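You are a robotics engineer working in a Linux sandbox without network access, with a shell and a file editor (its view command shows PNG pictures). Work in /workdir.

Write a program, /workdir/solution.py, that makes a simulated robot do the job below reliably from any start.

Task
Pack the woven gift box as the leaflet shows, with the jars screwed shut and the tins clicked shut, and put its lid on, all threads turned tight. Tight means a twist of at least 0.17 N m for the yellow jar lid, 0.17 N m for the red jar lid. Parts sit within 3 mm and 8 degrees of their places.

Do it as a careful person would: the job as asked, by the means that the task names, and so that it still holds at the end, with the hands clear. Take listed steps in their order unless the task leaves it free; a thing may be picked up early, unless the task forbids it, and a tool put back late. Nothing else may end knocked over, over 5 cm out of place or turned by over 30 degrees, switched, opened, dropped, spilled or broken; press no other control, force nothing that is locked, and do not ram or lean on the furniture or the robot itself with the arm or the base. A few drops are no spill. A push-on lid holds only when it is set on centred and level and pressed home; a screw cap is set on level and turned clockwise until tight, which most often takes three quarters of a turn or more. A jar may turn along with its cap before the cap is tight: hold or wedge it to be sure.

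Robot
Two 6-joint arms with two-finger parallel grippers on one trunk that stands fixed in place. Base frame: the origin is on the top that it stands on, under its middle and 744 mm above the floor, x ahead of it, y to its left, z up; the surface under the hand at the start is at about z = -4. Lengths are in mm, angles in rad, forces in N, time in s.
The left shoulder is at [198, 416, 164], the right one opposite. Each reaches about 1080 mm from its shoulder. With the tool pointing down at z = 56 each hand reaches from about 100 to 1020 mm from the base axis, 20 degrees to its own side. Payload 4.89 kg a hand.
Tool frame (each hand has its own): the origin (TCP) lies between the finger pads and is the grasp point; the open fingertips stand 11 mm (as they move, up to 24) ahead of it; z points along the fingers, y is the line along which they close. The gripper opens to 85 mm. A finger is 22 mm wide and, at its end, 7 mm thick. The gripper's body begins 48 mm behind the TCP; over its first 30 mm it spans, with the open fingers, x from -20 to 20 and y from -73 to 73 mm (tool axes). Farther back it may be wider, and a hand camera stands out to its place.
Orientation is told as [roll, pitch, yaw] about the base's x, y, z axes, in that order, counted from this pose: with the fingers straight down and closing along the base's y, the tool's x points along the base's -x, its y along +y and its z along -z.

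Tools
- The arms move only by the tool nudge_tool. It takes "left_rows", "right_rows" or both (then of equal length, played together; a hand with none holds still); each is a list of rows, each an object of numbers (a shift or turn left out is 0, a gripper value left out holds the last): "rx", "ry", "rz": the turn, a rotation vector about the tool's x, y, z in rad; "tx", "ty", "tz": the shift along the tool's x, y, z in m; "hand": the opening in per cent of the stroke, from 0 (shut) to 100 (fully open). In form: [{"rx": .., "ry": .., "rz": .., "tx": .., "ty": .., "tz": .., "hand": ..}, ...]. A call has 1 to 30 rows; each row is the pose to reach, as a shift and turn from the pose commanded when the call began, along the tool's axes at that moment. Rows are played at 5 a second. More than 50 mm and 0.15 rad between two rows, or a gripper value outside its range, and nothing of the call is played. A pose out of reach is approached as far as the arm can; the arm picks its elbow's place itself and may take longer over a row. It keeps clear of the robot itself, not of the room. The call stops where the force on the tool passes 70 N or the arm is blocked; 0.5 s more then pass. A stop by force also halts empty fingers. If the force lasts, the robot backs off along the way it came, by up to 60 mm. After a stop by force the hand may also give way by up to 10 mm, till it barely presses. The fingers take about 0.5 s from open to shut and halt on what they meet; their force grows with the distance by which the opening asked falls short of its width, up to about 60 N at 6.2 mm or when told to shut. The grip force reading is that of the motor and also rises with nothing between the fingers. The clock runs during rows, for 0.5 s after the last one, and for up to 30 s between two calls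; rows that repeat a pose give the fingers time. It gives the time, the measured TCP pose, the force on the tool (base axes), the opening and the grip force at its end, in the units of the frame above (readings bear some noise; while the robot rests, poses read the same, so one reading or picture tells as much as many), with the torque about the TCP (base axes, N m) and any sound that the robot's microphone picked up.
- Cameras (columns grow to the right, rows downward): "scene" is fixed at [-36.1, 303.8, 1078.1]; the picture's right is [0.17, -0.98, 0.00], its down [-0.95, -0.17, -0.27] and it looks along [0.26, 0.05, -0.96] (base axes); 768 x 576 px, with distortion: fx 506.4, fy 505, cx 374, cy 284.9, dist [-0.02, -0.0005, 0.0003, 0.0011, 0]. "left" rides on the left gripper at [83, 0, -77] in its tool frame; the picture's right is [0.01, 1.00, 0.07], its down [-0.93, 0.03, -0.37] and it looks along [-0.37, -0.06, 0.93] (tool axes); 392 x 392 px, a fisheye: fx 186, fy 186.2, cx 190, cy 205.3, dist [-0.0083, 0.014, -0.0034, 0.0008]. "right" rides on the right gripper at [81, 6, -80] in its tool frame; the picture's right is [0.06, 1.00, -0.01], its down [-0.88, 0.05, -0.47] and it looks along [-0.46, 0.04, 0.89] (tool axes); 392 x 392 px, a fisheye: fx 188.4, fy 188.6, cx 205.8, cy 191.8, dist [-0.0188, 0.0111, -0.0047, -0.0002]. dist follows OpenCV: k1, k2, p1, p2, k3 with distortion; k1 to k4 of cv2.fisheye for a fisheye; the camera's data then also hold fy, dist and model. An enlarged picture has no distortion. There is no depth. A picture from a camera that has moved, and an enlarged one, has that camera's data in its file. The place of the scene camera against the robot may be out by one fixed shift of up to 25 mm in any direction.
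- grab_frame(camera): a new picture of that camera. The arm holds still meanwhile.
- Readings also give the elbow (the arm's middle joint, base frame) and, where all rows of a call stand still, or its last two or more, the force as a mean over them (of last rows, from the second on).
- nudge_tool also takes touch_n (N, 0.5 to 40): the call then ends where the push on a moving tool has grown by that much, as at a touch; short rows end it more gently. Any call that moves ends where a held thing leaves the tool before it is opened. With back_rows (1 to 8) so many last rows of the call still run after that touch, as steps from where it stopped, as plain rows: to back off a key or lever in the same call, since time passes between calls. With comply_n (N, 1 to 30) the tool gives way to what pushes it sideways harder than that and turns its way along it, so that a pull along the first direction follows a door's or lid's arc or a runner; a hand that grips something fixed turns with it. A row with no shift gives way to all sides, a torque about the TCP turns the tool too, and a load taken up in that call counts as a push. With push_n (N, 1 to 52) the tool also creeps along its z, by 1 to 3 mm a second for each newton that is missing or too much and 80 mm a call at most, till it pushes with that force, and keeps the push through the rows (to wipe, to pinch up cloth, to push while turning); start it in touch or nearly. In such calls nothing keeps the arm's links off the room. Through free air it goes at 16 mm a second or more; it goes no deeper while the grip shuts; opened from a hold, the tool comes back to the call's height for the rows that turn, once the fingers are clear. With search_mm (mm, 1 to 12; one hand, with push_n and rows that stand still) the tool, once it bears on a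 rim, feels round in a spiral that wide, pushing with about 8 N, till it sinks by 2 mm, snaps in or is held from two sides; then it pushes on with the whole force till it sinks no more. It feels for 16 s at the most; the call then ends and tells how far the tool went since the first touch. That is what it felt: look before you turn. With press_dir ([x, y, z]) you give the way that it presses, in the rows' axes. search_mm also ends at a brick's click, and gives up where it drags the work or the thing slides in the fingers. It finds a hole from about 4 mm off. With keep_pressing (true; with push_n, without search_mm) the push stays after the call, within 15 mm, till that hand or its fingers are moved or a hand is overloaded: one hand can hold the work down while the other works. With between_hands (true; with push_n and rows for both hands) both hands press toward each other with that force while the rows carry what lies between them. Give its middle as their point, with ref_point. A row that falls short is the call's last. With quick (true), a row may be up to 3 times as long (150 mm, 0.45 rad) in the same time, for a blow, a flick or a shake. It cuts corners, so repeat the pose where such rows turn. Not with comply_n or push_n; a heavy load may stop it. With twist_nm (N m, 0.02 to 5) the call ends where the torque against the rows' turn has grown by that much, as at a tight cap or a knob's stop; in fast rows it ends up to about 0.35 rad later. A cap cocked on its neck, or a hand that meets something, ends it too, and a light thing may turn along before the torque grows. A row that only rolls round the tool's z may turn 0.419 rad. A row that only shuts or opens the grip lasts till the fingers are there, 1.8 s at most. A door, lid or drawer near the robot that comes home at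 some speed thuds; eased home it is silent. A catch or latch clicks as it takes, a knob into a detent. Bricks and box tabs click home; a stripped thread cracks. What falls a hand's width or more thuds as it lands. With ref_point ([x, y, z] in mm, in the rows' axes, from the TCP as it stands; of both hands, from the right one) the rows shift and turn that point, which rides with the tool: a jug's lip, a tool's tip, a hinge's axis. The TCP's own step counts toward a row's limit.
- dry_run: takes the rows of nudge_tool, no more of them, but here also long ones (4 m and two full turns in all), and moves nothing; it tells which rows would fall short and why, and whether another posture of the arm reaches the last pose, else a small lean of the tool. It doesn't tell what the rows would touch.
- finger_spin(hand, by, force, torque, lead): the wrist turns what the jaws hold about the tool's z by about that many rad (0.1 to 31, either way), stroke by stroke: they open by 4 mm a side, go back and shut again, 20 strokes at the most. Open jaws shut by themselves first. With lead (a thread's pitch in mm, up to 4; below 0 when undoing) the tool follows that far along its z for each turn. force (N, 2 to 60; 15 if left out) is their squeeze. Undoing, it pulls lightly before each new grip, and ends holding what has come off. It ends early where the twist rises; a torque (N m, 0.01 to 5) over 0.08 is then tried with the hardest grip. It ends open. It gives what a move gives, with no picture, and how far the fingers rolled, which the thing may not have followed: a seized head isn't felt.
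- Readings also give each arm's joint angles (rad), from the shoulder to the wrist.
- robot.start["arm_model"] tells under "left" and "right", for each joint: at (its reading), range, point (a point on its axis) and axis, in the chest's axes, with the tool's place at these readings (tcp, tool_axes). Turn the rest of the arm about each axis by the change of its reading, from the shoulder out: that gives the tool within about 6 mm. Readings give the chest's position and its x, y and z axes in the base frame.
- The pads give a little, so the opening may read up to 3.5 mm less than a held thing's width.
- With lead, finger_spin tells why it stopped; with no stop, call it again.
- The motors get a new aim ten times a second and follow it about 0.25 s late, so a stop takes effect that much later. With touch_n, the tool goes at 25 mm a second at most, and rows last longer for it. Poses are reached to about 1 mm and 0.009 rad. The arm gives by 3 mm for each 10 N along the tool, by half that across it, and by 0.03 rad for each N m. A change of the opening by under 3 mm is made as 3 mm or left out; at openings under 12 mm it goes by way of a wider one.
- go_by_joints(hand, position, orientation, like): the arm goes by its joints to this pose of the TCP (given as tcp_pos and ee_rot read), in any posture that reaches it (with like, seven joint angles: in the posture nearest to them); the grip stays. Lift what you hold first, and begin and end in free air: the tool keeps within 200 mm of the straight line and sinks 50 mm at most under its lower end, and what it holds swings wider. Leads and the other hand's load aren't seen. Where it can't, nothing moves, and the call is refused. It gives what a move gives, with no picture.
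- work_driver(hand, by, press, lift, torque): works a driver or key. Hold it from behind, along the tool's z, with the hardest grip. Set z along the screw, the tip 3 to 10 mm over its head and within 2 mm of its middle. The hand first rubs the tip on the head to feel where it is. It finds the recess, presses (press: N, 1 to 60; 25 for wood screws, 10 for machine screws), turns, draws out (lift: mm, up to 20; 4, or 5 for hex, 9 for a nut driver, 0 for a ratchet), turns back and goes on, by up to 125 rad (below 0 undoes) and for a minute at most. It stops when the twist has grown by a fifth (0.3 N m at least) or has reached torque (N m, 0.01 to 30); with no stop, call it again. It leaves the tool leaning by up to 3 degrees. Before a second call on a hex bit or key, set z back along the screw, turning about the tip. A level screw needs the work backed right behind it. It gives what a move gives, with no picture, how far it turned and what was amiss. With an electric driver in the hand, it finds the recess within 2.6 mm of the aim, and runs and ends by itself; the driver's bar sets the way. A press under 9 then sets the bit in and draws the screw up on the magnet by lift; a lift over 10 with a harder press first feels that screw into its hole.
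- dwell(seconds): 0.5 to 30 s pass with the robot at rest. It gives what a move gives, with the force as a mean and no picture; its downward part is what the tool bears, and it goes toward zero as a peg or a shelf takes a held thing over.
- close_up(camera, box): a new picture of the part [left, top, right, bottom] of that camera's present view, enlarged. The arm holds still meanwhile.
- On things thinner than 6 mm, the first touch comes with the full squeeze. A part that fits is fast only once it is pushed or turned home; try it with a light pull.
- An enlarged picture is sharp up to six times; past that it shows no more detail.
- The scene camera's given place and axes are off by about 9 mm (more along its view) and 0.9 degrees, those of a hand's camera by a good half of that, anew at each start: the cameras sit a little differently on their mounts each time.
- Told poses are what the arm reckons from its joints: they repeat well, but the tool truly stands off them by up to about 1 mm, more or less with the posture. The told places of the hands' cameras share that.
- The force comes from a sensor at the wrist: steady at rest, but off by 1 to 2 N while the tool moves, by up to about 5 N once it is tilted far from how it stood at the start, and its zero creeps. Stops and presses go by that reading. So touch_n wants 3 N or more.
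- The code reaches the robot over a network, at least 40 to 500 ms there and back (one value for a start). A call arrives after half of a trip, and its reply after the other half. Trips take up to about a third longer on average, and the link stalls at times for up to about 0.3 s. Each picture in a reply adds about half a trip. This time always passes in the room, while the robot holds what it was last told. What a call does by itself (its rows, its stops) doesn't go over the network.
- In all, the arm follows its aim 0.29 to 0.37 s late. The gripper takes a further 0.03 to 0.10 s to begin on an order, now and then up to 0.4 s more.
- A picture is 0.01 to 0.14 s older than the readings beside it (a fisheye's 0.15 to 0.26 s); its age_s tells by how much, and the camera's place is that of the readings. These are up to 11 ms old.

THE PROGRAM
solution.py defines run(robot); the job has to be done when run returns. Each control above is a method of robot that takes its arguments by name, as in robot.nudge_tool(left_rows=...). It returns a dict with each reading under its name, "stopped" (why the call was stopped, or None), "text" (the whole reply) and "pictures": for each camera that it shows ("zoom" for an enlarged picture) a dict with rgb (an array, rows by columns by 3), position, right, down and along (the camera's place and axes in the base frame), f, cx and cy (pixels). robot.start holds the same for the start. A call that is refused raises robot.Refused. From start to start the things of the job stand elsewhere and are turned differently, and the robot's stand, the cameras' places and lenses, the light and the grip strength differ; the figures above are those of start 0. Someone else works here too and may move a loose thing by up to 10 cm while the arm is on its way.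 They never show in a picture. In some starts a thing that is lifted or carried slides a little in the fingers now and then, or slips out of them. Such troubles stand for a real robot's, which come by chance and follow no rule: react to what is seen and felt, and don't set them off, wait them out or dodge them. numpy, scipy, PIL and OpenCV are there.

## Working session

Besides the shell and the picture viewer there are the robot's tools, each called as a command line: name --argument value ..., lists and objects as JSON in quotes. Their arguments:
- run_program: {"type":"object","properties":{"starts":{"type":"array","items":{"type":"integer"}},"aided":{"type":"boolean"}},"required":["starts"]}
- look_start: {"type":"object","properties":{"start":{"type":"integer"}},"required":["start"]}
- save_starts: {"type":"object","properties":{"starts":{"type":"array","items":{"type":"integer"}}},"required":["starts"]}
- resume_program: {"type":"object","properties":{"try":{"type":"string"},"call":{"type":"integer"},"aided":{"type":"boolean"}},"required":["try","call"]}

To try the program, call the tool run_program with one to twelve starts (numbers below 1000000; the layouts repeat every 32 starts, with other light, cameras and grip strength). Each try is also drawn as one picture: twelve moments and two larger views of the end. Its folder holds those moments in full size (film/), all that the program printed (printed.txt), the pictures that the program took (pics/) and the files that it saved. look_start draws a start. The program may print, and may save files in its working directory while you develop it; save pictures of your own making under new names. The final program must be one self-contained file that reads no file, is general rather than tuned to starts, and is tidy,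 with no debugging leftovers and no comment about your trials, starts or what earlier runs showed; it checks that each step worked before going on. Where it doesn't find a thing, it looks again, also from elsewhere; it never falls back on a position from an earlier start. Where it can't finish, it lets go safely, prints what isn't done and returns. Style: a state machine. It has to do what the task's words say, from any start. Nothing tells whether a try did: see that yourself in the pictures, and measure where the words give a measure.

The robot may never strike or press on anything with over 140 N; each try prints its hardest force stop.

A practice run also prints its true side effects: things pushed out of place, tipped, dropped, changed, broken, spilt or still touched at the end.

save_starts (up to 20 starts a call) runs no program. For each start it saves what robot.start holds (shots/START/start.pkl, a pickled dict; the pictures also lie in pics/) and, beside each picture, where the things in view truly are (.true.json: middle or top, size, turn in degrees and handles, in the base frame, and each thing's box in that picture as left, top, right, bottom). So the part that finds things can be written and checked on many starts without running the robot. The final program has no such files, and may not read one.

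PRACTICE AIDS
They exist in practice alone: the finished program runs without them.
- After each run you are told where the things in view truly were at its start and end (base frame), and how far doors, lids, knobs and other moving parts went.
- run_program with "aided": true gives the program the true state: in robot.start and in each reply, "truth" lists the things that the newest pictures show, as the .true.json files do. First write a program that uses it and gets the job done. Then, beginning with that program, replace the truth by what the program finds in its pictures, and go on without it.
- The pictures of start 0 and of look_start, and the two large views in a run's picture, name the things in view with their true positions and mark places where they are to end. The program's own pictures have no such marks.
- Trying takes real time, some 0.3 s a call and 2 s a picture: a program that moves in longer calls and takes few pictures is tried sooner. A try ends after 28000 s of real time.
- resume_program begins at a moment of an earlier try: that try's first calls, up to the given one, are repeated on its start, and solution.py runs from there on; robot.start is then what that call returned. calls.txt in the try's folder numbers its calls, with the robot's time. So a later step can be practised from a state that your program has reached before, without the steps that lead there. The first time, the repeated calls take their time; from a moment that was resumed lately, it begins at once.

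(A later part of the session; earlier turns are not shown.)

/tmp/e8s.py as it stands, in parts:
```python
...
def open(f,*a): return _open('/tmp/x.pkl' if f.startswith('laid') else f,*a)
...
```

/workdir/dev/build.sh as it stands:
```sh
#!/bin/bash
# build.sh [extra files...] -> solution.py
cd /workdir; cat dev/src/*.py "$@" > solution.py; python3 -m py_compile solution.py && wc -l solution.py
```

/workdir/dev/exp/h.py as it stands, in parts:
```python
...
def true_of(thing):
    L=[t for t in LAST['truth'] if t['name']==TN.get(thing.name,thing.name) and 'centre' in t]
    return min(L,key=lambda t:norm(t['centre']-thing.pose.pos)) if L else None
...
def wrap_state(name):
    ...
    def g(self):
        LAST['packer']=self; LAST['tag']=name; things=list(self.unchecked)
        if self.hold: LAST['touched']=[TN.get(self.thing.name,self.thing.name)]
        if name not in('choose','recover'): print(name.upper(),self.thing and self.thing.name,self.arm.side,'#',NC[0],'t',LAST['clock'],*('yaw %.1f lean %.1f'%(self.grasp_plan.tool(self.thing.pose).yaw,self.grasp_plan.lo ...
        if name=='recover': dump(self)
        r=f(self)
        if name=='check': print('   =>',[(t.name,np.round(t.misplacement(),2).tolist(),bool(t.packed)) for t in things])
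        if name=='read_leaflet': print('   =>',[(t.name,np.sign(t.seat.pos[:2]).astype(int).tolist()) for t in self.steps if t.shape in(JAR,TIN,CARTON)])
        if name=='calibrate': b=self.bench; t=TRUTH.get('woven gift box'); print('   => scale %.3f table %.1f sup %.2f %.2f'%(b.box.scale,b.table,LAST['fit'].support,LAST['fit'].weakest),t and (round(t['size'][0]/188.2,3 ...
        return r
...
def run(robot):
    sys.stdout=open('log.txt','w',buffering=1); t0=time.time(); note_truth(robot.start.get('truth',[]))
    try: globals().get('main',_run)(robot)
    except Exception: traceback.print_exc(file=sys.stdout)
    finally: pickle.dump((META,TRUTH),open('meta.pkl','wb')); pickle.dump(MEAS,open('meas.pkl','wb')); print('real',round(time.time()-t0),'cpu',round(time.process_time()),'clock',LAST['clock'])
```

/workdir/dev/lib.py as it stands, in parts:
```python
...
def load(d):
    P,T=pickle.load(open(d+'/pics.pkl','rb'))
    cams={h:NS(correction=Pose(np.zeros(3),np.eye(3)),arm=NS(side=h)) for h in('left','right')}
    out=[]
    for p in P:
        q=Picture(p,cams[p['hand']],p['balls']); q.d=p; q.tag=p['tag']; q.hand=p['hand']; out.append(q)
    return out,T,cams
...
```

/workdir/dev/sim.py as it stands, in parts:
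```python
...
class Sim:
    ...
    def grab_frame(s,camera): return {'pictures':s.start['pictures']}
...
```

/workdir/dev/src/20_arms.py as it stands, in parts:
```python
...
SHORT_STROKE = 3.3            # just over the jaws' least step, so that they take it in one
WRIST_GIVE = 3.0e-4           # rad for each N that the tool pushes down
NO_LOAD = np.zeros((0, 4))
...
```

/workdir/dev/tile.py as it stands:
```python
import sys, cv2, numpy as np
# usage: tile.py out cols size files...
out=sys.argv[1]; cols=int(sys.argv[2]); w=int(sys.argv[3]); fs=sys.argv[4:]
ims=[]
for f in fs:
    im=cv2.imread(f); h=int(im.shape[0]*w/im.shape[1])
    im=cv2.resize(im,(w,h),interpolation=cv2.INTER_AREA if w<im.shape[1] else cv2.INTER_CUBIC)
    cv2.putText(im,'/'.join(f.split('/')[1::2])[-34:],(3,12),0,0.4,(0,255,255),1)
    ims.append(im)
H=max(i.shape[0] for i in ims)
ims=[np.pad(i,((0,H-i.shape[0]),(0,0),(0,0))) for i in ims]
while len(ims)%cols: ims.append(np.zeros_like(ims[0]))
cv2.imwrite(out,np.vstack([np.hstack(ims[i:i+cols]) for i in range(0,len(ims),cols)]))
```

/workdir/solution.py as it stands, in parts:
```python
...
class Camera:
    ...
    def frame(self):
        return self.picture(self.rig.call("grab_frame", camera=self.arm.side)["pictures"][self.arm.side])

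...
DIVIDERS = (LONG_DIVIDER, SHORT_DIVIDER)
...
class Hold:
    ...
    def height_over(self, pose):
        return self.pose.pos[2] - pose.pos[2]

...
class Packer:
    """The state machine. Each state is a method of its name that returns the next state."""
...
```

```bash
cd /workdir && for d in runs/031_* runs/032_*; do echo -n "$(basename $d): "; grep -E "^   (height|felt dz)" $d/log.txt | awk '{printf "%s ", ($1=="height"?"h"$2:"f"$3)}'; grep -E "^   => \[\('(long|first|second)" $d/log.txt | sed -E "s/.*\[([-0-9.]+), ([-0-9.]+), .*/z\2/" | tr '\n' ' '; grep -E "grip w [0-9]\.[0-9]/" $d/log.txt | awk '{print $3}' | sort -u | tr '\n' ' '; echo; done; cat dev/exp/e13.py
```

```text
031_start199: h1.0 f-2.2 h0.9 f0.2 h0.4 f0.4 z1.01 z1.3 z1.13 2.9/2.8 
031_start201: h1.1 f-2.1 h1.0 f0.6 h0.9 f0.4 z0.96 z1.05 z0.85 2.9/2.9 
031_start202: h1.1 f-2.5 h0.9 f0.4 h0.7 f0.5 z1.11 z0.64 z0.66 2.9/3.0 
031_start204: h1.1 f-2.2 h1.1 f0.1 h0.8 f1.0 z0.69 z0.79 z0.81 3.3/3.1 
031_start205: h1.1 f-0.9 h1.1 f0.5 h0.6 f0.5 z1.23 z1.09 z1.1 3.1/3.1 
031_start209: h1.4 f-2.1 h0.9 f0.3 h1.2 f-0.3 z0.44 z0.87 z0.9 2.6/3.0 
031_start215: h0.6 f-1.4 h0.6 f1.2 h1.1 f0.0 z0.17 z0.98 z1.32 2.7/2.9 
031_start216: h2.4 f-3.8 h1.0 f0.3 h0.7 f0.6 z0.14 z0.36 z0.37 2.8/3.0 
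031_start219: h1.9 f-3.6 h1.0 f0.4 f0.0 h0.7 f1.2 z0.86 z0.91 z0.63 3.3/3.2 
031_start221: h1.7 f-2.7 h0.6 f1.2 h0.7 f0.9 z1.37 z1.17 z1.53 2.8/3.0 
031_start223: h1.0 f-2.4 h0.6 f1.1 h0.5 f1.0 z0.26 z1.31 z1.62 2.8/2.9 
031_start224: h1.6 f-3.4 h1.2 f0.7 h0.5 f0.7 z1.09 z0.65 z1.01 3.2/3.1 
032_start257: h1.1 f-3.0 h0.5 f0.5 h1.1 f0.1 z0.99 z1.1 z0.94 2.9/2.8 
032_start258: h0.9 f-2.9 h0.6 f0.1 h0.8 f0.1 z0.75 z0.19 z0.3 2.9/2.8 
032_start259: h0.8 f-1.5 h0.6 f0.8 h3.1 f1.4 z1.06 z0.67 z0.69 2.9/2.9 
032_start260: h0.5 f-2.3 h0.7 f1.0 h0.5 f1.1 z0.92 z1.18 z1.3 3.2/3.1 
032_start261: h1.3 f-2.1 h0.6 f0.5 h0.8 f0.2 z0.89 z0.63 z1.22 2.7/3.0 
032_start262: h1.1 f-2.8 h1.0 f0.6 h0.9 f0.5 z1.14 z0.91 z1.07 2.7/3.0 
032_start264: h1.1 f-1.7 h0.6 f1.0 h0.5 f1.2 z0.82 z0.48 z1.26 2.7/2.8 
032_start267: h1.2 f-1.8 h0.6 f1.1 h0.5 f0.7 z0.01 z1.92 z1.14 2.9/2.9 
032_start270: h1.1 f-2.9 h0.7 f0.5 h0.9 f0.6 z1.14 z1.02 z0.9 2.9/3.0 
032_start271: h0.8 f-1.7 h0.7 f1.6 h6.5 f0.3 z1.22 z1.08 z1.28 2.8/2.9 
032_start272: h0.5 f-1.3 h0.7 f1.6 h0.8 f0.9 z0.77 z0.83 z0.72 2.7/2.8 
032_start274: h1.4 f-2.8 h0.9 f0.8 h1.1 f0.3 z1.47 z1.41 z1.0 3.1/3.1 

def main(robot):
    p=Packer(robot); _c=Packer.choose; _f=Packer.finish
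    def choose(self):
        self.steps=[t for t in self.steps if t.name.split()[0] in('green','blue') or t.shape in DIVIDERS]; return _c(self)
    def finish(self):
        b,rig,arm=self.bench,self.rig,self.arm
        for i in range(15):
            lid=b.things[('green lid','blue lid')[i%2]]; v='ABC'[i%3]; tin=lid.host
            try:
                touch_lid(b,arm,lid,0.0 if v=='B' else lid.width-12); t0=np.subtract(true_of(tin)['centre'],0); line=arm.pose
                rig.bear(arm,line,(15,26,36,45))
                if v=='C': rig.bear(arm,line,(26,12,3))
                rig.ease_off(arm); rig.move(arm,arm.aim.shifted(35*UP),step=8); b.cameras[arm].frame()
                print('DRIFT',v,((true_of(tin)['centre']-t0)@line.rot)[:2])
            except Setback as e: print('X:',e)
        return _f(self)
    Packer.finish=finish; Packer.choose=choose
    p.run()
```

```bash
cd /workdir && for f in runs/0{18,19,20,22,23,24,26,27,31,32}_*/log.txt; do awk -v f=$(basename $(dirname $f)) '/^(GRASP|CARRY|PUT_ASIDE|SLOT_IN|SET_DOWN|SET_LID_ON) [a-z]/{last=$0} /slipped out|do not hold/{split(last,a," #"); print f": "a[1]" -> "substr($0,1,24)}' $f; done 2>/dev/null; ls -d runs/0{18,19,20,22,23,24,26,27,31,32}_* 2>/dev/null | wc -l; grep -A1 -E "slipped|do not hold" runs/0{35,37}_*/printed.txt | cut -c6-110
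cat > dev/exp/e14.py <<'E'

def main(robot):
    p=Packer(robot); _c=Packer.choose
    def choose(self):
        self.steps=[t for t in self.steps if t.shape in DIVIDERS]; return _c(self)
    Packer.choose=choose
    _r=Packer.release
    def release(self,home):
        h=self.hold; self.bench.cameras[self.arm].frame(); t=true_of(replace(self.thing,pose=h.pose))
        print('   release h %.1f'%h.height_over(self.target),t and (t['foot_top_z'],t['tilt']),'target %.1f'%self.target.pos[2]); return _r(self,home)
    Packer.release=release
    p.run()
E
dev/build.sh dev/exp/h.py dev/exp/e14.py
```

```text
019_start28: CARRY blue tin right -> CARRY: it slipped out of
020_start10: CARRY second short divider right -> CARRY: it slipped out of
020_start12: CARRY first short divider right -> CARRY: it slipped out of
020_start7: CARRY yellow jar right -> CARRY: it slipped out of
020_start8: CARRY woven lid right -> CARRY: it slipped out of
022_start5: PUT_ASIDE red lid left -> RECOVER: it slipped out 
022_start5: SET_LID_ON red lid right -> FASTEN: it slipped out o
022_start5: SET_LID_ON green lid left -> FASTEN: it slipped out o
022_start5: SET_LID_ON green lid left -> FASTEN: it slipped out o
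022_start5: SET_LID_ON green lid left -> FASTEN: it slipped out o
022_start5: SET_LID_ON green lid left -> FASTEN: it slipped out o
022_start5: SET_LID_ON green lid left -> FASTEN: it slipped out o
026_start48: GRASP purple carton left -> GRASP: the fingers do no
026_start50: SLOT_IN second short divider right -> GRASP: the fingers do no
026_start51: CARRY long divider left -> CARRY: it slipped out of
026_start51: CARRY long divider left -> CARRY: it slipped out of
026_start51: SET_DOWN yellow jar left -> GRASP: it slipped out of
026_start51: PUT_ASIDE red jar right -> PUT_ASIDE: it slipped ou
026_start51: CARRY red jar left -> CARRY: it slipped out of
026_start52: SLOT_IN second short divider right -> GRASP: it slipped out of
026_start52: PUT_ASIDE red lid right -> GRASP: it slipped out of
026_start52: CARRY purple carton right -> CARRY: it slipped out of
026_start52: GRASP purple carton left -> GRASP: the fingers do no
026_start52: GRASP purple carton right -> GRASP: the fingers do no
026_start52: GRASP purple carton left -> GRASP: the fingers do no
026_start52: GRASP purple carton right -> GRASP: the fingers do no
026_start52: GRASP purple carton left -> GRASP: the fingers do no
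026_start52: GRASP purple carton right -> GRASP: the fingers do no
026_start52: GRASP purple carton left -> GRASP: the fingers do no
026_start52: GRASP purple carton right -> GRASP: the fingers do no
026_start52: GRASP purple carton left -> GRASP: the fingers do no
026_start52: GRASP purple carton right -> GRASP: the fingers do no
026_start52: GRASP purple carton left -> GRASP: the fingers do no
026_start52: GRASP purple carton right -> GRASP: the fingers do no
026_start54: SET_DOWN green tin right -> GRASP: it slipped out of
026_start54: PUT_ASIDE blue tin right -> PUT_ASIDE: it slipped ou
026_start54: GRASP blue tin right -> GRASP: the fingers do no
026_start54: PUT_ASIDE blue lid left -> PUT_ASIDE: it slipped ou
026_start55: PUT_ASIDE red jar right -> PUT_ASIDE: it slipped ou
026_start55: PUT_ASIDE green lid left -> GRASP: it slipped out of
027_start192: GRASP purple carton left -> GRASP: the fingers do no
027_start192: GRASP purple carton left -> GRASP: the fingers do no
027_start192: GRASP purple carton left -> GRASP: the fingers do no
027_start192: GRASP purple carton left -> GRASP: the fingers do no
027_start192: GRASP purple carton right -> GRASP: the fingers do no
027_start192: GRASP purple carton left -> GRASP: the fingers do no
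027_start192: GRASP purple carton right -> GRASP: the fingers do no
027_start192: GRASP purple carton left -> GRASP: the fingers do no
027_start192: GRASP purple carton right -> GRASP: the fingers do no
027_start192: GRASP purple carton left -> GRASP: the fingers do no
027_start192: GRASP purple carton right -> GRASP: the fingers do no
027_start192: GRASP purple carton right -> GRASP: the fingers do no
027_start192: GRASP purple carton right -> GRASP: the fingers do no
027_start27: PUT_ASIDE red jar right -> PUT_ASIDE: it slipped ou
027_start27: PUT_ASIDE blue lid left -> PUT_ASIDE: it slipped ou
027_start63: SET_DOWN yellow jar right -> GRASP: it slipped out of
027_start63: CARRY red jar right -> CARRY: it slipped out of
031_start199: CARRY blue tin left -> CARRY: it slipped out of
031_start199: GRASP blue tin left -> GRASP: the fingers do no
031_start199: PUT_ASIDE red lid left -> PUT_ASIDE: it slipped ou
031_start202: CARRY first short divider right -> CARRY: it slipped out of
031_start202: CARRY green tin right -> CARRY: it slipped out of
032_start257: CARRY second short divider right -> CARRY: it slipped out of
032_start259: CARRY woven lid right -> CARRY: it slipped out of
032_start262: CARRY red jar right -> CARRY: it slipped out of
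032_start267: CARRY first short divider right -> CARRY: it slipped out of
032_start267: PUT_ASIDE blue lid left -> PUT_ASIDE: it slipped ou
032_start271: CARRY yellow jar right -> CARRY: it slipped out of
70
037_start330/printed.txt:CARRY: it slipped out of the fingers
037_start330/printed.txt-The box is packed and its lid is on.

037_start347/printed.txt:GRASP: the fingers do not hold the white carton
037_start347/printed.txt-The box is packed and its lid is on.
2628 solution.py
```

run_program --starts '[369,371]' --aided true

```text
start 369: the program ran to its end; ended at 362 s after 189 calls; force stops 0; side effects: none; picture: runs/049_start369/film.png
truly, at the start (base frame, mm): woven gift box middle [256.0, 48.0, 20.0], turned -78.0 degrees; woven lid middle [442.0, -137.0, 37.0], turned 103.0 degrees; long divider middle [486.0, 240.0, 21.0], turned 98.0 degrees; short divider middle [418.0, 230.0, 21.0], turned -81.0 degrees; short divider middle [452.0, 235.0, 21.0], turned -81.0 degrees; yellow turmeric jar middle [186.0, 369.0, 31.0], turned -49.0 degrees; red ginger jar middle [236.0, -314.0, 31.0], turned -6.0 degrees; green fingerroot tin middle [246.0, 201.0, 31.0], turned -30.0 degrees; blue galangal tin middle [344.0, 352.0, 31.0], turned -106.0 degrees; white tea carton middle [440.0, 446.0, 32.0], turned 26.0 degrees; purple tea carton middle [315.0, -144.0, 32.0], turned 90.0 degrees; yellow jar lid middle [309.0, 275.0, 2.0], turned 25.0 degrees; red jar lid middle [308.0, 432.0, 2.0], turned 6.0 degrees; green tin lid middle [170.0, 472.0, 2.0], turned -86.0 degrees; blue tin lid middle [119.0, 223.0, 2.0], turned 168.0 degrees; leaflet middle [628.0, 134.0, 125.0], turned -85.0 degrees
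truly, at the end (base frame, mm): woven gift box middle [256.0, 49.0, 20.0], turned -78.0 degrees; woven lid middle [442.0, -137.0, 37.0], turned 103.0 degrees; long divider middle [256.0, 49.0, 21.0], turned 103.0 degrees; short divider middle [262.0, 21.0, 21.0], turned 13.0 degrees; short divider middle [249.0, 77.0, 21.0], turned 12.0 degrees; yellow turmeric jar middle [186.0, 369.0, 31.0], turned -49.0 degrees; red ginger jar middle [236.0, -314.0, 31.0], turned -6.0 degrees; green fingerroot tin middle [246.0, 201.0, 31.0], turned -30.0 degrees; blue galangal tin middle [344.0, 352.0, 31.0], turned -106.0 degrees; white tea carton middle [440.0, 446.0, 32.0], turned 26.0 degrees; purple tea carton middle [315.0, -144.0, 32.0], turned 90.0 degrees; yellow jar lid middle [309.0, 275.0, 2.0], turned 25.0 degrees; red jar lid middle [308.0, 432.0, 2.0], turned 6.0 degrees; green tin lid middle [170.0, 472.0, 2.0], turned -86.0 degrees; blue tin lid middle [119.0, 223.0, 2.0], turned 168.0 degrees; hopper middle [514.0, -471.0, 16.0], turned -100.0 degrees

start 371: the program ran to its end; ended at 351 s after 178 calls; force stops 0; side effects: none; picture: runs/049_start371/film.png
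truly, at the start (base frame, mm): woven gift box middle [212.0, -38.0, 22.0], turned 84.0 degrees; woven lid middle [432.0, -258.0, 39.0], turned 70.0 degrees; long divider middle [407.0, -24.0, 23.0], turned 119.0 degrees; short divider middle [347.0, -57.0, 23.0], turned 119.0 degrees; short divider middle [377.0, -40.0, 23.0], turned 119.0 degrees; yellow turmeric jar middle [460.0, 220.0, 33.0], turned -136.0 degrees; red ginger jar middle [346.0, 222.0, 33.0], turned 78.0 degrees; green fingerroot tin middle [303.0, 448.0, 33.0], turned -167.0 degrees; blue galangal tin middle [360.0, 133.0, 33.0], turned 74.0 degrees; purple tea carton middle [469.0, -26.0, 34.0], turned -130.0 degrees; white tea carton middle [148.0, -179.0, 34.0], turned -158.0 degrees; yellow jar lid middle [354.0, 359.0, 4.0], turned -53.0 degrees; red jar lid middle [243.0, 336.0, 4.0], turned 151.0 degrees; green tin lid middle [463.0, 324.0, 4.0], turned -84.0 degrees; blue tin lid middle [530.0, 357.0, 4.0], turned 17.0 degrees; leaflet middle [645.0, 33.0, 120.0], turned -94.0 degrees
truly, at the end (base frame, mm): woven gift box middle [212.0, -36.0, 22.0], turned 84.0 degrees; woven lid middle [432.0, -258.0, 39.0], turned 70.0 degrees; long divider middle [212.0, -36.0, 23.0], turned 84.0 degrees; short divider middle [215.0, -7.0, 23.0], turned 175.0 degrees; short divider middle [210.0, -65.0, 23.0], turned 174.0 degrees; yellow turmeric jar middle [460.0, 220.0, 33.0], turned -136.0 degrees; red ginger jar middle [346.0, 222.0, 33.0], turned 78.0 degrees; green fingerroot tin middle [303.0, 448.0, 33.0], turned -167.0 degrees; blue galangal tin middle [360.0, 133.0, 33.0], turned 74.0 degrees; purple tea carton middle [469.0, -26.0, 34.0], turned -130.0 degrees; white tea carton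 middle [148.0, -179.0, 34.0], turned -158.0 degrees; yellow jar lid middle [354.0, 359.0, 4.0], turned -53.0 degrees; red jar lid middle [243.0, 336.0, 4.0], turned 151.0 degrees; green tin lid middle [463.0, 324.0, 4.0], turned -84.0 degrees; blue tin lid middle [530.0, 357.0, 4.0], turned 17.0 degrees; rhizome middle [340.0, 627.0, 8.0], turned 117.0 degrees
```

```bash
cd /workdir && sed -n '/^GRASP long/,$p' runs/049_start369/log.txt | cut -c1-170 | sed 's/the tool //' | head -110; echo; grep -E "slipped|height|felt|release" runs/049_start371/log.txt
```

```text
GRASP long divider right # 79 t 160.1 yaw -1.4 lean 0.0 [16, 18] False
   m0 long divider [486.7 239.0  -1.7] d [ 0.0 -0.1  0.0] sup 0.80 0.81 err [ 0.7 -1.0 -1.6]  
   m1 long divider [486.7 239.4  -2.4] d [-0.0  0.3 -0.7] sup 0.83 0.76 err [ 0.7 -0.6 -2.3]  
   grip w 2.8/3.0 F 67 
CARRY long divider right # 88 t 186.4
   grip w 2.8/3.0 F 67 
   m2 box [256.7  47.9  -4.8] d [ 0.2 -0.0  0.0] sup 0.96 0.95 err [ 0.7 -0.1  0.3]  
   grip w 2.8/3.0 F 67 
SLOT_IN long divider right # 94 t 197.5
    # 96 touch_n=3 row 20 (right hand): touch  [257.4  46.0  88.8] yaw -1.36 lean [ 12 -49] F [-1  0  2] T -0.02 w 2.8
    # 101 touch_n=6 row 17 (right hand): touch  [256.0  48.7  47.7] yaw -1.35 lean [-1  0] F [0 1 0] T 0.0 w 2.8
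   height 0.9
   felt dz -2.2 
    # 102 push_n=12   [256.5  48.2  47.6] yaw -1.35 lean [-1  4] F [-2  0 11] T -0.01 w 2.8
   release h 0.6 ([0.0, 42.0], 0) target -0.8
CHECK long divider right # 106 t 222.2
   m3 box [257.0  48.9  -4.6] d [0.3 1.1 0.3] sup 0.99 0.99 err [ 1.0 -0.1  0.6]  
   m4 long divider [257.2  46.9   0.5] d [ 0.3 -2.9  0.5] sup 0.92 0.89 err [ 1.2 -2.1  0.6]  
   => [('long divider', [2.06, 1.08, 0.0], True)]
GRASP first short divider right # 112 t 227.2 yaw -1.4 lean 0.0 [16, 18] False
   m5 first short divider [452.9 234.5   0.4] d [0.1 0.2 0.0] sup 0.98 0.98 err [ 0.9 -0.5  0.5]  
   m6 first short divider [452.8 234.4   0.6] d [-0.1 -0.0  0.2] sup 0.98 0.97 err [ 0.8 -0.6  0.7]  
   grip w 2.8/3.0 F 67 
CARRY first short divider right # 120 t 240.4
   grip w 2.8/3.0 F 68 
   m7 box [256.8  49.1  -4.7] d [-0.2  0.2 -0.1] sup 0.99 0.99 err [0.8 0.1 0.4]  
   grip w 2.8/3.0 F 67 
SLOT_IN first short divider right # 126 t 251.9
    # 128 touch_n=3 row 18 (right hand): touch  [274.5  82.9  94.1] yaw 0.22 lean [73 16] F [-1  1  1] T 0.01 w 2.8
    # 133 touch_n=6 row 17 (right hand): touch  [274.0  82.3  50.9] yaw 0.21 lean [0 1] F [0 0 0] T 0.0 w 2.8
   height 0.6
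   felt dz 0.8 
    # 134 push_n=12   [274.2  82.3  50.9] yaw 0.21 lean [-1  4] F [-1  1 12] T 0.0 w 2.8
   release h 0.6 ([0.0, 42.0], 0) target -0.7
CHECK first short divider right # 138 t 276.6
   m8 box [256.5  49.6  -4.8] d [-0.3  0.5 -0.1] sup 0.99 0.99 err [0.5 0.6 0.4]  
   m9 first short divider [250.0  77.5   0.2] d [ 0.1 -0.4  0.3] sup 0.98 0.97 err [0.0 0.5 0.3]  
   => [('first short divider', [0.26, 0.9, 0.0], True)]
GRASP second short divider right # 144 t 281.6 yaw -1.4 lean 0.0 [16, 18] False
   m10 second short divider [419.2 230.0  -0.3] d [0.1 0.2 0.0] sup 0.93 0.94 err [ 1.2 -0.0 -0.2]  
   m11 second short divider [419.2 229.7   0.6] d [ 0.0 -0.3  0.9] sup 0.92 0.84 err [ 1.2 -0.3  0.7]  
   grip w 2.8/3.0 F 67 
CARRY second short divider right # 152 t 296.6
    # 153  row 6 (right hand): the held thing left  [423.0 205.8  95.9] yaw -1.41 lean [-2  1] F [-1  0  0] T -0.03 w 0.0
CARRY: it slipped out of the fingers
GRASP second short divider right # 155 t 302.1 yaw -1.4 lean 0.0 [16, 18] False
   m12 second short divider [419.4 229.5   0.6] d [ 0.4 -0.1  0.0] sup 0.98 0.98 err [ 0.4 -0.5  0.7]  
   m13 second short divider [419.4 229.7   0.3] d [-0.1  0.1 -0.3] sup 0.92 0.84 err [ 0.4 -0.3  0.4]  
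   grip w 2.8/3.0 F 67 
CARRY second short divider right # 163 t 314.1
   grip w 2.8/3.0 F 68 
   m14 box [256.7  49.5  -4.7] d [ 0.2 -0.1  0.1] sup 0.98 0.96 err [0.7 0.5 0.5]  
   grip w 2.8/3.0 F 67 
SLOT_IN second short divider right # 169 t 325.9
    # 171 touch_n=3 row 18 (right hand): touch  [286.5  26.8  92.6] yaw 0.22 lean [72 18] F [-2  1  0] T -0.02 w 2.8
    # 176 touch_n=6 row 17 (right hand): touch  [286.4  27.0  49.8] yaw 0.22 lean [0 0] F [-1  1  0] T 0.02 w 2.8
   height 1.0
   felt dz -0.0 
    # 177 push_n=12   [286.4  26.8  49.7] yaw 0.22 lean [0 0] F [-2  2 12] T -0.05 w 2.8
   release h 1.0 ([0.0, 42.0], 0) target -0.6
CHECK second short divider right # 181 t 350.7
   m15 box [256.3  49.3  -4.7] d [-0.3 -0.2 -0.1] sup 0.99 0.97 err [0.3 0.3 0.4]  
   m16 second short divider [262.6  21.2   0.2] d [ 0.4  0.3 -0.0] sup 0.99 0.98 err [0.6 0.2 0.3]  
   => [('second short divider', [0.14, 0.92, 0.01], True)]
FINISH None right # 187 t 355.6
The box is packed and its lid is on.
real 365 cpu 32 clock 361.7

   height 1.5
   felt dz -3.1 SLID
   release h 1.5 ([2.0, 44.0], 0) target 2.5
   height 0.7
   felt dz -0.0 
   release h 0.7 ([2.0, 44.0], 0) target 2.5
   height 1.9
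   felt dz -0.7 
   release h 1.8 ([2.0, 44.0], 0) target 2.6
```

```bash
cd /workdir && grep -hE "^   => \[\('(long|first|second)" runs/03[12]_*/log.txt | sed -E "s/.*\('(.)[a-z ]*', \[([-0-9.]+), .*/\1\2/" | sort | tr '\n' ' '; cat > solution.py <<'E'
def run(robot):
    s=robot.start
    print({k:s[k] for k in s if k.startswith('right') and 'joint' not in k and 'elbow' not in k}, s.get('stopped'))
    r=robot.grab_frame(camera="right")
    for t in r["truth"]:
        if 'divider' in t['name'] or 'box' in t['name']: print(t['name'],t['centre'],t['foot_top_z'],t['tilt'],{k:v for k,v in t.items() if 'turn' in k or 'yaw' in k})
E
```

```text
f0.06 f0.07 f0.15 f0.2 f0.22 f0.24 f0.25 f0.25 f0.28 f0.29 f0.29 f0.32 f0.35 f0.35 f0.35 f0.37 f0.41 f0.42 f0.48 f0.5 f0.51 f0.66 f0.72 f0.81 l0.21 l0.42 l0.77 l1.67 l1.74 l1.77 l1.79 l1.81 l1.81 l1.88 l1.91 l1.91 l1.95 l1.97 l1.99 l2.07 l2.12 l2.15 l2.16 l2.16 l2.21 l2.25 l2.32 l2.46 s0.1 s0.11 s0.16 s0.19 s0.22 s0.25 s0.27 s0.34 s0.4 s0.41 s0.42 s0.42 s0.45 s0.48 s0.49 s0.51 s0.56 s0.58 s0.59 s0.59 s0.66 s0.72 s0.74 s0.91 
```

resume_program --try "048_start369" --call 136 --aided true

```text
start 369: the program ran to its end; ended at 278 s after 1 calls; force stops 0; side effects: gift short1 is still touched; picture: runs/050_start369/film.png
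truly, at the start (base frame, mm): woven gift box middle [256.0, 48.0, 20.0], turned -78.0 degrees; woven lid middle [442.0, -137.0, 37.0], turned 103.0 degrees; long divider middle [486.0, 240.0, 21.0], turned 98.0 degrees; short divider middle [418.0, 230.0, 21.0], turned -81.0 degrees; short divider middle [452.0, 235.0, 21.0], turned -81.0 degrees; yellow turmeric jar middle [186.0, 369.0, 31.0], turned -49.0 degrees; red ginger jar middle [236.0, -314.0, 31.0], turned -6.0 degrees; green fingerroot tin middle [246.0, 201.0, 31.0], turned -30.0 degrees; blue galangal tin middle [344.0, 352.0, 31.0], turned -106.0 degrees; white tea carton middle [440.0, 446.0, 32.0], turned 26.0 degrees; purple tea carton middle [315.0, -144.0, 32.0], turned 90.0 degrees; yellow jar lid middle [309.0, 275.0, 2.0], turned 25.0 degrees; red jar lid middle [308.0, 432.0, 2.0], turned 6.0 degrees; green tin lid middle [170.0, 472.0, 2.0], turned -86.0 degrees; blue tin lid middle [119.0, 223.0, 2.0], turned 168.0 degrees; leaflet middle [628.0, 134.0, 125.0], turned -85.0 degrees
truly, at the end (base frame, mm): woven gift box middle [255.0, 49.0, 20.0], turned -78.0 degrees; woven lid middle [442.0, -137.0, 37.0], turned 103.0 degrees; long divider middle [255.0, 49.0, 21.0], turned 102.0 degrees; short divider middle [418.0, 230.0, 21.0], turned -81.0 degrees; short divider middle [249.0, 77.0, 21.0], turned 12.0 degrees; yellow turmeric jar middle [186.0, 369.0, 31.0], turned -49.0 degrees; green fingerroot tin middle [246.0, 201.0, 31.0], turned -30.0 degrees; blue galangal tin middle [344.0, 352.0, 31.0], turned -106.0 degrees; white tea carton middle [440.0, 446.0, 32.0], turned 26.0 degrees; purple tea carton middle [315.0, -144.0, 32.0], turned 90.0 degrees; yellow jar lid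 middle [309.0, 275.0, 2.0], turned 25.0 degrees; red jar lid middle [308.0, 432.0, 2.0], turned 6.0 degrees; green tin lid middle [170.0, 472.0, 2.0], turned -86.0 degrees; blue tin lid middle [119.0, 223.0, 2.0], turned 168.0 degrees; slotted holder middle [452.0, 235.0, 4.0], turned -81.0 degrees; leaflet middle [628.0, 134.0, 125.0], turned -85.0 degrees
{'right_tcp_pos': [273.9, 82.7, 52.3], 'right_ee_rot': [-0.005, 0.045, 0.206], 'right_contact_force': [2.9, -0.6, 30.3], 'right_mean force': [3.19, -0.44, 30.17], 'right_ft_torque': [-0.28, 1.44, 0.04], 'right_grip_width': 2.8, 'right_gripper_force': 67.6} None
woven gift box [255.0, 49.0, 20.0] [-5.0, 45.0] 0 {'yaw': -78.0}
long divider [255.0, 49.0, 21.0] [0.0, 42.0] 0 {'yaw': 102.0}
short divider [418.0, 230.0, 21.0] [0.0, 42.0] 0 {'yaw': -81.0}
short divider [249.0, 77.0, 21.0] [0.0, 42.0] 0 {'yaw': 12.0}
```

```bash
cd /workdir; sed -n 276,306p runs/048_start369/calls.txt | awk '{printf "%s:%s%s ",$1,$2,substr($4,1,1)}'
```

```text
276:545.1n 277:546.2n 278:551.3n 279:553.5n 280:555.2n 281:557.6n 282:559.3n 283:561.5n 284:561.6c 285:564.0n 286:564.1c 287:565.8n 288:568.1n 289:569.6n 290:571.1n 291:573.5n 292:575.1n 293:577.4n 294:584.1n 295:584.2c 296:586.5n 297:586.7c 298:588.3n 299:590.6n 300:592.2n 301:593.7n 302:596.1n 303:600.7n 304:607.4n 305:609.7n 306:609.9g 
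```

resume_program --try "048_start369" --call 289 --aided true

```text
start 369: the program ran to its end; ended at 572 s after 1 calls; force stops 2, the hardest at 95 N; side effects: gift long is still touched; picture: runs/051_start369/film.png
truly, at the start (base frame, mm): woven gift box middle [256.0, 48.0, 20.0], turned -78.0 degrees; woven lid middle [442.0, -137.0, 37.0], turned 103.0 degrees; long divider middle [486.0, 240.0, 21.0], turned 98.0 degrees; short divider middle [418.0, 230.0, 21.0], turned -81.0 degrees; short divider middle [452.0, 235.0, 21.0], turned -81.0 degrees; yellow turmeric jar middle [186.0, 369.0, 31.0], turned -49.0 degrees; red ginger jar middle [236.0, -314.0, 31.0], turned -6.0 degrees; green fingerroot tin middle [246.0, 201.0, 31.0], turned -30.0 degrees; blue galangal tin middle [344.0, 352.0, 31.0], turned -106.0 degrees; white tea carton middle [440.0, 446.0, 32.0], turned 26.0 degrees; purple tea carton middle [315.0, -144.0, 32.0], turned 90.0 degrees; yellow jar lid middle [309.0, 275.0, 2.0], turned 25.0 degrees; red jar lid middle [308.0, 432.0, 2.0], turned 6.0 degrees; green tin lid middle [170.0, 472.0, 2.0], turned -86.0 degrees; blue tin lid middle [119.0, 223.0, 2.0], turned 168.0 degrees; leaflet middle [628.0, 134.0, 125.0], turned -85.0 degrees
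truly, at the end (base frame, mm): woven gift box middle [341.0, 207.0, 20.0], turned -167.0 degrees; woven lid middle [442.0, -137.0, 37.0], turned 103.0 degrees; long divider middle [340.0, 206.0, 21.0], turned 13.0 degrees; short divider middle [451.0, 301.0, 21.0], turned -86.0 degrees; short divider middle [368.0, 213.0, 21.0], turned -77.0 degrees; yellow turmeric jar middle [185.0, 370.0, 31.0], turned -50.0 degrees; red ginger jar middle [236.0, -314.0, 31.0], turned -6.0 degrees; green fingerroot tin middle [215.0, 231.0, 31.0], turned -15.0 degrees; blue galangal tin middle [344.0, 352.0, 31.0], turned -106.0 degrees; white tea carton middle [440.0, 446.0, 32.0], turned 26.0 degrees; purple tea carton middle [315.0, -144.0, 32.0], turned 90.0 degrees; yellow jar lid middle [158.0, 293.0, 2.0], turned -56.0 degrees; red jar lid middle [308.0, 432.0, 2.0], turned 6.0 degrees; green tin lid middle [170.0, 472.0, 2.0], turned -86.0 degrees; blue tin lid middle [119.0, 223.0, 2.0], turned 168.0 degrees; slotted holder middle [486.0, 290.0, 4.0], turned -86.0 degrees
{'right_tcp_pos': [399.3, 209.2, 65.3], 'right_ee_rot': [-0.054, 0.052, -1.389], 'right_contact_force': [-0.9, 1.0, 1.8], 'right_mean force': [-1.09, 0.85, 2.43], 'right_ft_torque': [-0.17, -0.09, -0.01], 'right_grip_width': 0.0, 'right_gripper_force': 58.1} None
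woven gift box [341.0, 207.0, 20.0] [-5.0, 45.0] 0 {'yaw': -167.0}
long divider [340.0, 206.0, 21.0] [0.0, 42.0] 0 {'yaw': 13.0}
short divider [451.0, 301.0, 21.0] [0.0, 42.0] 0 {'yaw': -86.0}
short divider [368.0, 213.0, 21.0] [0.0, 42.0] 0 {'yaw': -77.0}
```

```bash
cd /workdir; d=runs/048_start369/pics; python3 dev/tile.py /tmp/t.png 4 330 $d/249_zoom.png $d/252_zoom.png $d/337_zoom.png $d/339_zoom.png $d/377_zoom.png $d/380_zoom.png $d/386_zoom.png $d/395_zoom.png; for i in 139 141 204 206 216 218 249 252 325 327 337 339 377 380; do python3 -c "
import json;j=json.load(open('$d/${i}_zoom.json'));print($i,[round(x,1) for x in j['position']],end=' ')"; done; cat dev/src/40_edges.py
```

```text
139 [456.0, 241.6, 226.7] 141 [449.7, 290.3, 171.5] 204 [454.9, 243.1, 234.6] 206 [449.0, 288.7, 179.4] 216 [455.1, 242.6, 233.1] 218 [448.2, 291.8, 178.5] 249 [419.6, 237.9, 224.5] 252 [414.0, 285.7, 170.1] 325 [421.2, 239.0, 242.2] 327 [414.7, 287.0, 187.3] 337 [417.0, 222.9, 242.9] 339 [424.8, 165.5, 188.3] 377 [427.5, 226.2, 243.6] 380 [415.1, 279.9, 183.4] # ---------------------------------------------------------------- fitting edge models

class Edges(namedtuple("Edges", "points along outward facing sign")):
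    """Points on a thing's edges, each seen only from the side that it faces.

    sign: 1 brighter inside, -1 darker inside, 0 any change.
    """

    def __add__(self, other):
        return Edges(*(np.concatenate(pair) for pair in zip(self, other)))

    def placed(self, pose, scale):
        return Edges(pose.to_base(self.points * scale), self.along @ pose.rot.T,
                     self.outward @ pose.rot.T, self.facing @ pose.rot.T, self.sign)


def level_edges(points, outward, sign, slope):
    """Level edges that face up, or outward by slope."""
    return Edges(points, np.cross(UP, outward), outward,
                 np.cos(slope) * UP + np.sin(slope) * outward, np.full(len(points), sign))


def ring(radius, z, sign=0, slope=0.0, count=48):
    outward = heading(np.arange(count) * 2 * np.pi / count)
    return level_edges(radius * outward + z * UP, outward, sign, slope)


def sides(axis, offset, span, z, sign=0, slope=0.0, count=14):
    """Two facing straight edges at plus and minus offset on a level axis."""
    outward = np.repeat([np.eye(3)[axis], -np.eye(3)[axis]], count, axis=0)
    spread = np.tile(np.linspace(-span, span, count), 2)[:, None]
    return level_edges(offset * outward + spread * np.cross(UP, outward) + z * UP, outward, sign, slope)


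def rectangle(half_x, half_y, z, sign=0, slope=0.0, count=14):
    return (sides(0, half_x, 0.88 * half_y, z, sign, slope, count)
            + sides(1, half_y, 0.88 * half_x, z, sign, slope, round(count * half_x / half_y)))


def edge_strength(steps, sign):
    """How well changes of shade, taken outward across an edge, suit its sign."""
    return np.where(sign == 0, norm(steps), np.maximum(-sign * steps[..., 0], 0))


def in_sight(picture, edges, screens):
    """Which edge points face the camera and lie behind none of these blocks."""
    sight = picture.pose.pos - edges.points
    steps = edges.points + np.arange(3.0, 100, 5)[:, None, None] * unit(sight)
    balls = np.concatenate([steps, np.ones_like(steps[..., :1])], -1)
    return np.all([(sight * edges.facing).sum(-1) > 0]
                  + [block.gaps(balls).min(0) > 0 for block in screens], 0)


def in_picture(picture, edges):
    """The edges' pixels, their outward normals there, and the pixels to a millimetre."""
    pixels = picture.project(edges.points)
    along = unit(picture.project(edges.points + 0.1 * edges.along) - pixels)
    normals = along[:, ::-1] * [1, -1]
    outward = picture.project(edges.points + 0.1 * edges.outward) - pixels
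    normals *= np.sign((normals * outward).sum(-1, keepdims=True))
    local = picture.pose.to_local(edges.points.mean(0))
    return pixels, normals, picture.focal[0] / (local[2] if picture.fisheye is None else norm(local))


def search_edges(pictures, edges, pose, scale, shifts, spins, blur=0.6, screens=()):
    """Of all these shifts and turns of a pose, the one at which the edges show best."""
    scores = np.zeros((len(spins), len(shifts)))
    for picture in pictures:
        width = max(1.0, blur * in_picture(picture, edges.placed(pose, scale))[2])
        image = cv2.GaussianBlur(picture.shades, (0, 0), width)
        for i, spin in enumerate(spins):
            placed = edges.placed(Pose(pose.pos, turn(spin) @ pose.rot), scale)
            across = width * in_picture(picture, placed)[1]
            pixels = picture.project(placed.points + shifts[:, None])
            strength = edge_strength(picture.pick(image, pixels + across)
                                     - picture.pick(image, pixels - across), edges.sign)
            shown = (picture.shows(pixels + across) & picture.shows(pixels - across)
                     & in_sight(picture, placed, screens))
            scores[i] += np.where(shown, strength / (strength + 0.15), 0.15).mean(1)
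    spin, shift = np.unravel_index(scores.argmax(), scores.shape)
    return Pose(pose.pos + shifts[shift], turn(spins[spin]) @ pose.rot)


def lattice(first, second, step):
    """Shifts that span plus and minus two vectors."""
    a, b = (np.linspace(-1, 1, 2 * int(np.ceil(norm(v) / step)) + 1)[:, None] * v for v in (first, second))
    return (a[:, None] + b).reshape(-1, 3)


def nearest_edges(picture, placed, reach, screens):
    """Looks across each model edge for the picture's: its pixel, normal, and whether shown and found."""
    pixels, normals, density = in_picture(picture, placed)
    image = cv2.GaussianBlur(picture.shades, (0, 0), 0.8)
    span = max(reach * density, 2.0)
    offsets = np.arange(-np.ceil(span) - 1.5, np.ceil(span) + 1.75, 0.5)
    line = pixels[:, None] + offsets[:, None] * normals[:, None]
    sideways = (normals[:, ::-1] * [1, -1])[:, None]
    profile = np.mean([picture.pick(image, line + k * sideways) for k in (-1.5, 0, 1.5)], 0)
    strength = edge_strength(profile[:, 4:] - profile[:, :-4], placed.sign[:, None])
    before, middle, after = strength[:, :-2], strength[:, 1:-1], strength[:, 2:]
    offsets = offsets[3:-3]
    rating = middle * (middle >= before) * (middle >= after) * np.exp(-(offsets / span) ** 2)
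    best = np.arange(len(pixels)), rating.argmax(1)
    bow = np.minimum(before[best] - 2 * middle[best] + after[best], -1e-6)
    offset = offsets[best[1]] + np.clip(0.25 * (before[best] - after[best]) / bow, -0.5, 0.5)
    shown = picture.shows(line).all(1) & in_sight(picture, placed, screens)
    return pixels + offset[:, None] * normals, normals / density, shown, shown & (rating[best] > 0.025)


Fit = namedtuple("Fit", "pose scale support weakest")


def fit_edges(pictures, edges, pose, scale, freedoms, reaches=(1.5, 0.8, 0.6), slack=0.3, screens=()):
    """Settles a model onto the pictures' edges.

    Each row of freedoms is a likely change: a shift, a turn and a change of scale.
    """
    freedoms = np.asarray(freedoms, float)
    amounts = np.zeros(len(freedoms))

    def changed(amounts):
        change = amounts @ freedoms
        return Pose(pose.pos + change[:3], turn(change[3:6]) @ pose.rot), scale + change[6]

    def misses(amounts):
        points = edges.placed(*changed(amounts)).points
        parts = [((picture.project(points) - pixels) * normals).sum(-1)[found]
                 for picture, (pixels, normals, _, found) in zip(pictures, matches)]
        return np.concatenate(parts + [0.5 * slack * amounts])

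    for reach in reaches:
        placed = edges.placed(*changed(amounts))
        matches = [nearest_edges(picture, placed, reach, screens) for picture in pictures]
        result = least_squares(misses, amounts, loss="cauchy", f_scale=slack * reach / reaches[-1],
                               max_nfev=12)
        amounts = result.x
    close = np.split(np.abs(result.fun) < 1.5 * slack, np.cumsum([match[3].sum() for match in matches]))
    close, shown = np.array([(part.sum(), match[2].sum()) for part, match in zip(close, matches)]).T
    return Fit(*changed(amounts), close.sum() / (shown.sum() + 1), ((close + 2) / (shown + 3)).min())


def freedoms(shift=(0, 0, 0), spin=(0, 0, 0), scale=0.0, axes=np.eye(3)):
    """Rows for fit_edges: likely shifts along and turns about the given axes."""
    rows = np.zeros((7, 7))
    rows[:3, :3], rows[3:6, 3:6], rows[6, 6] = (axes * shift).T, (axes * spin).T, scale
    return rows[rows.any(1)]
```

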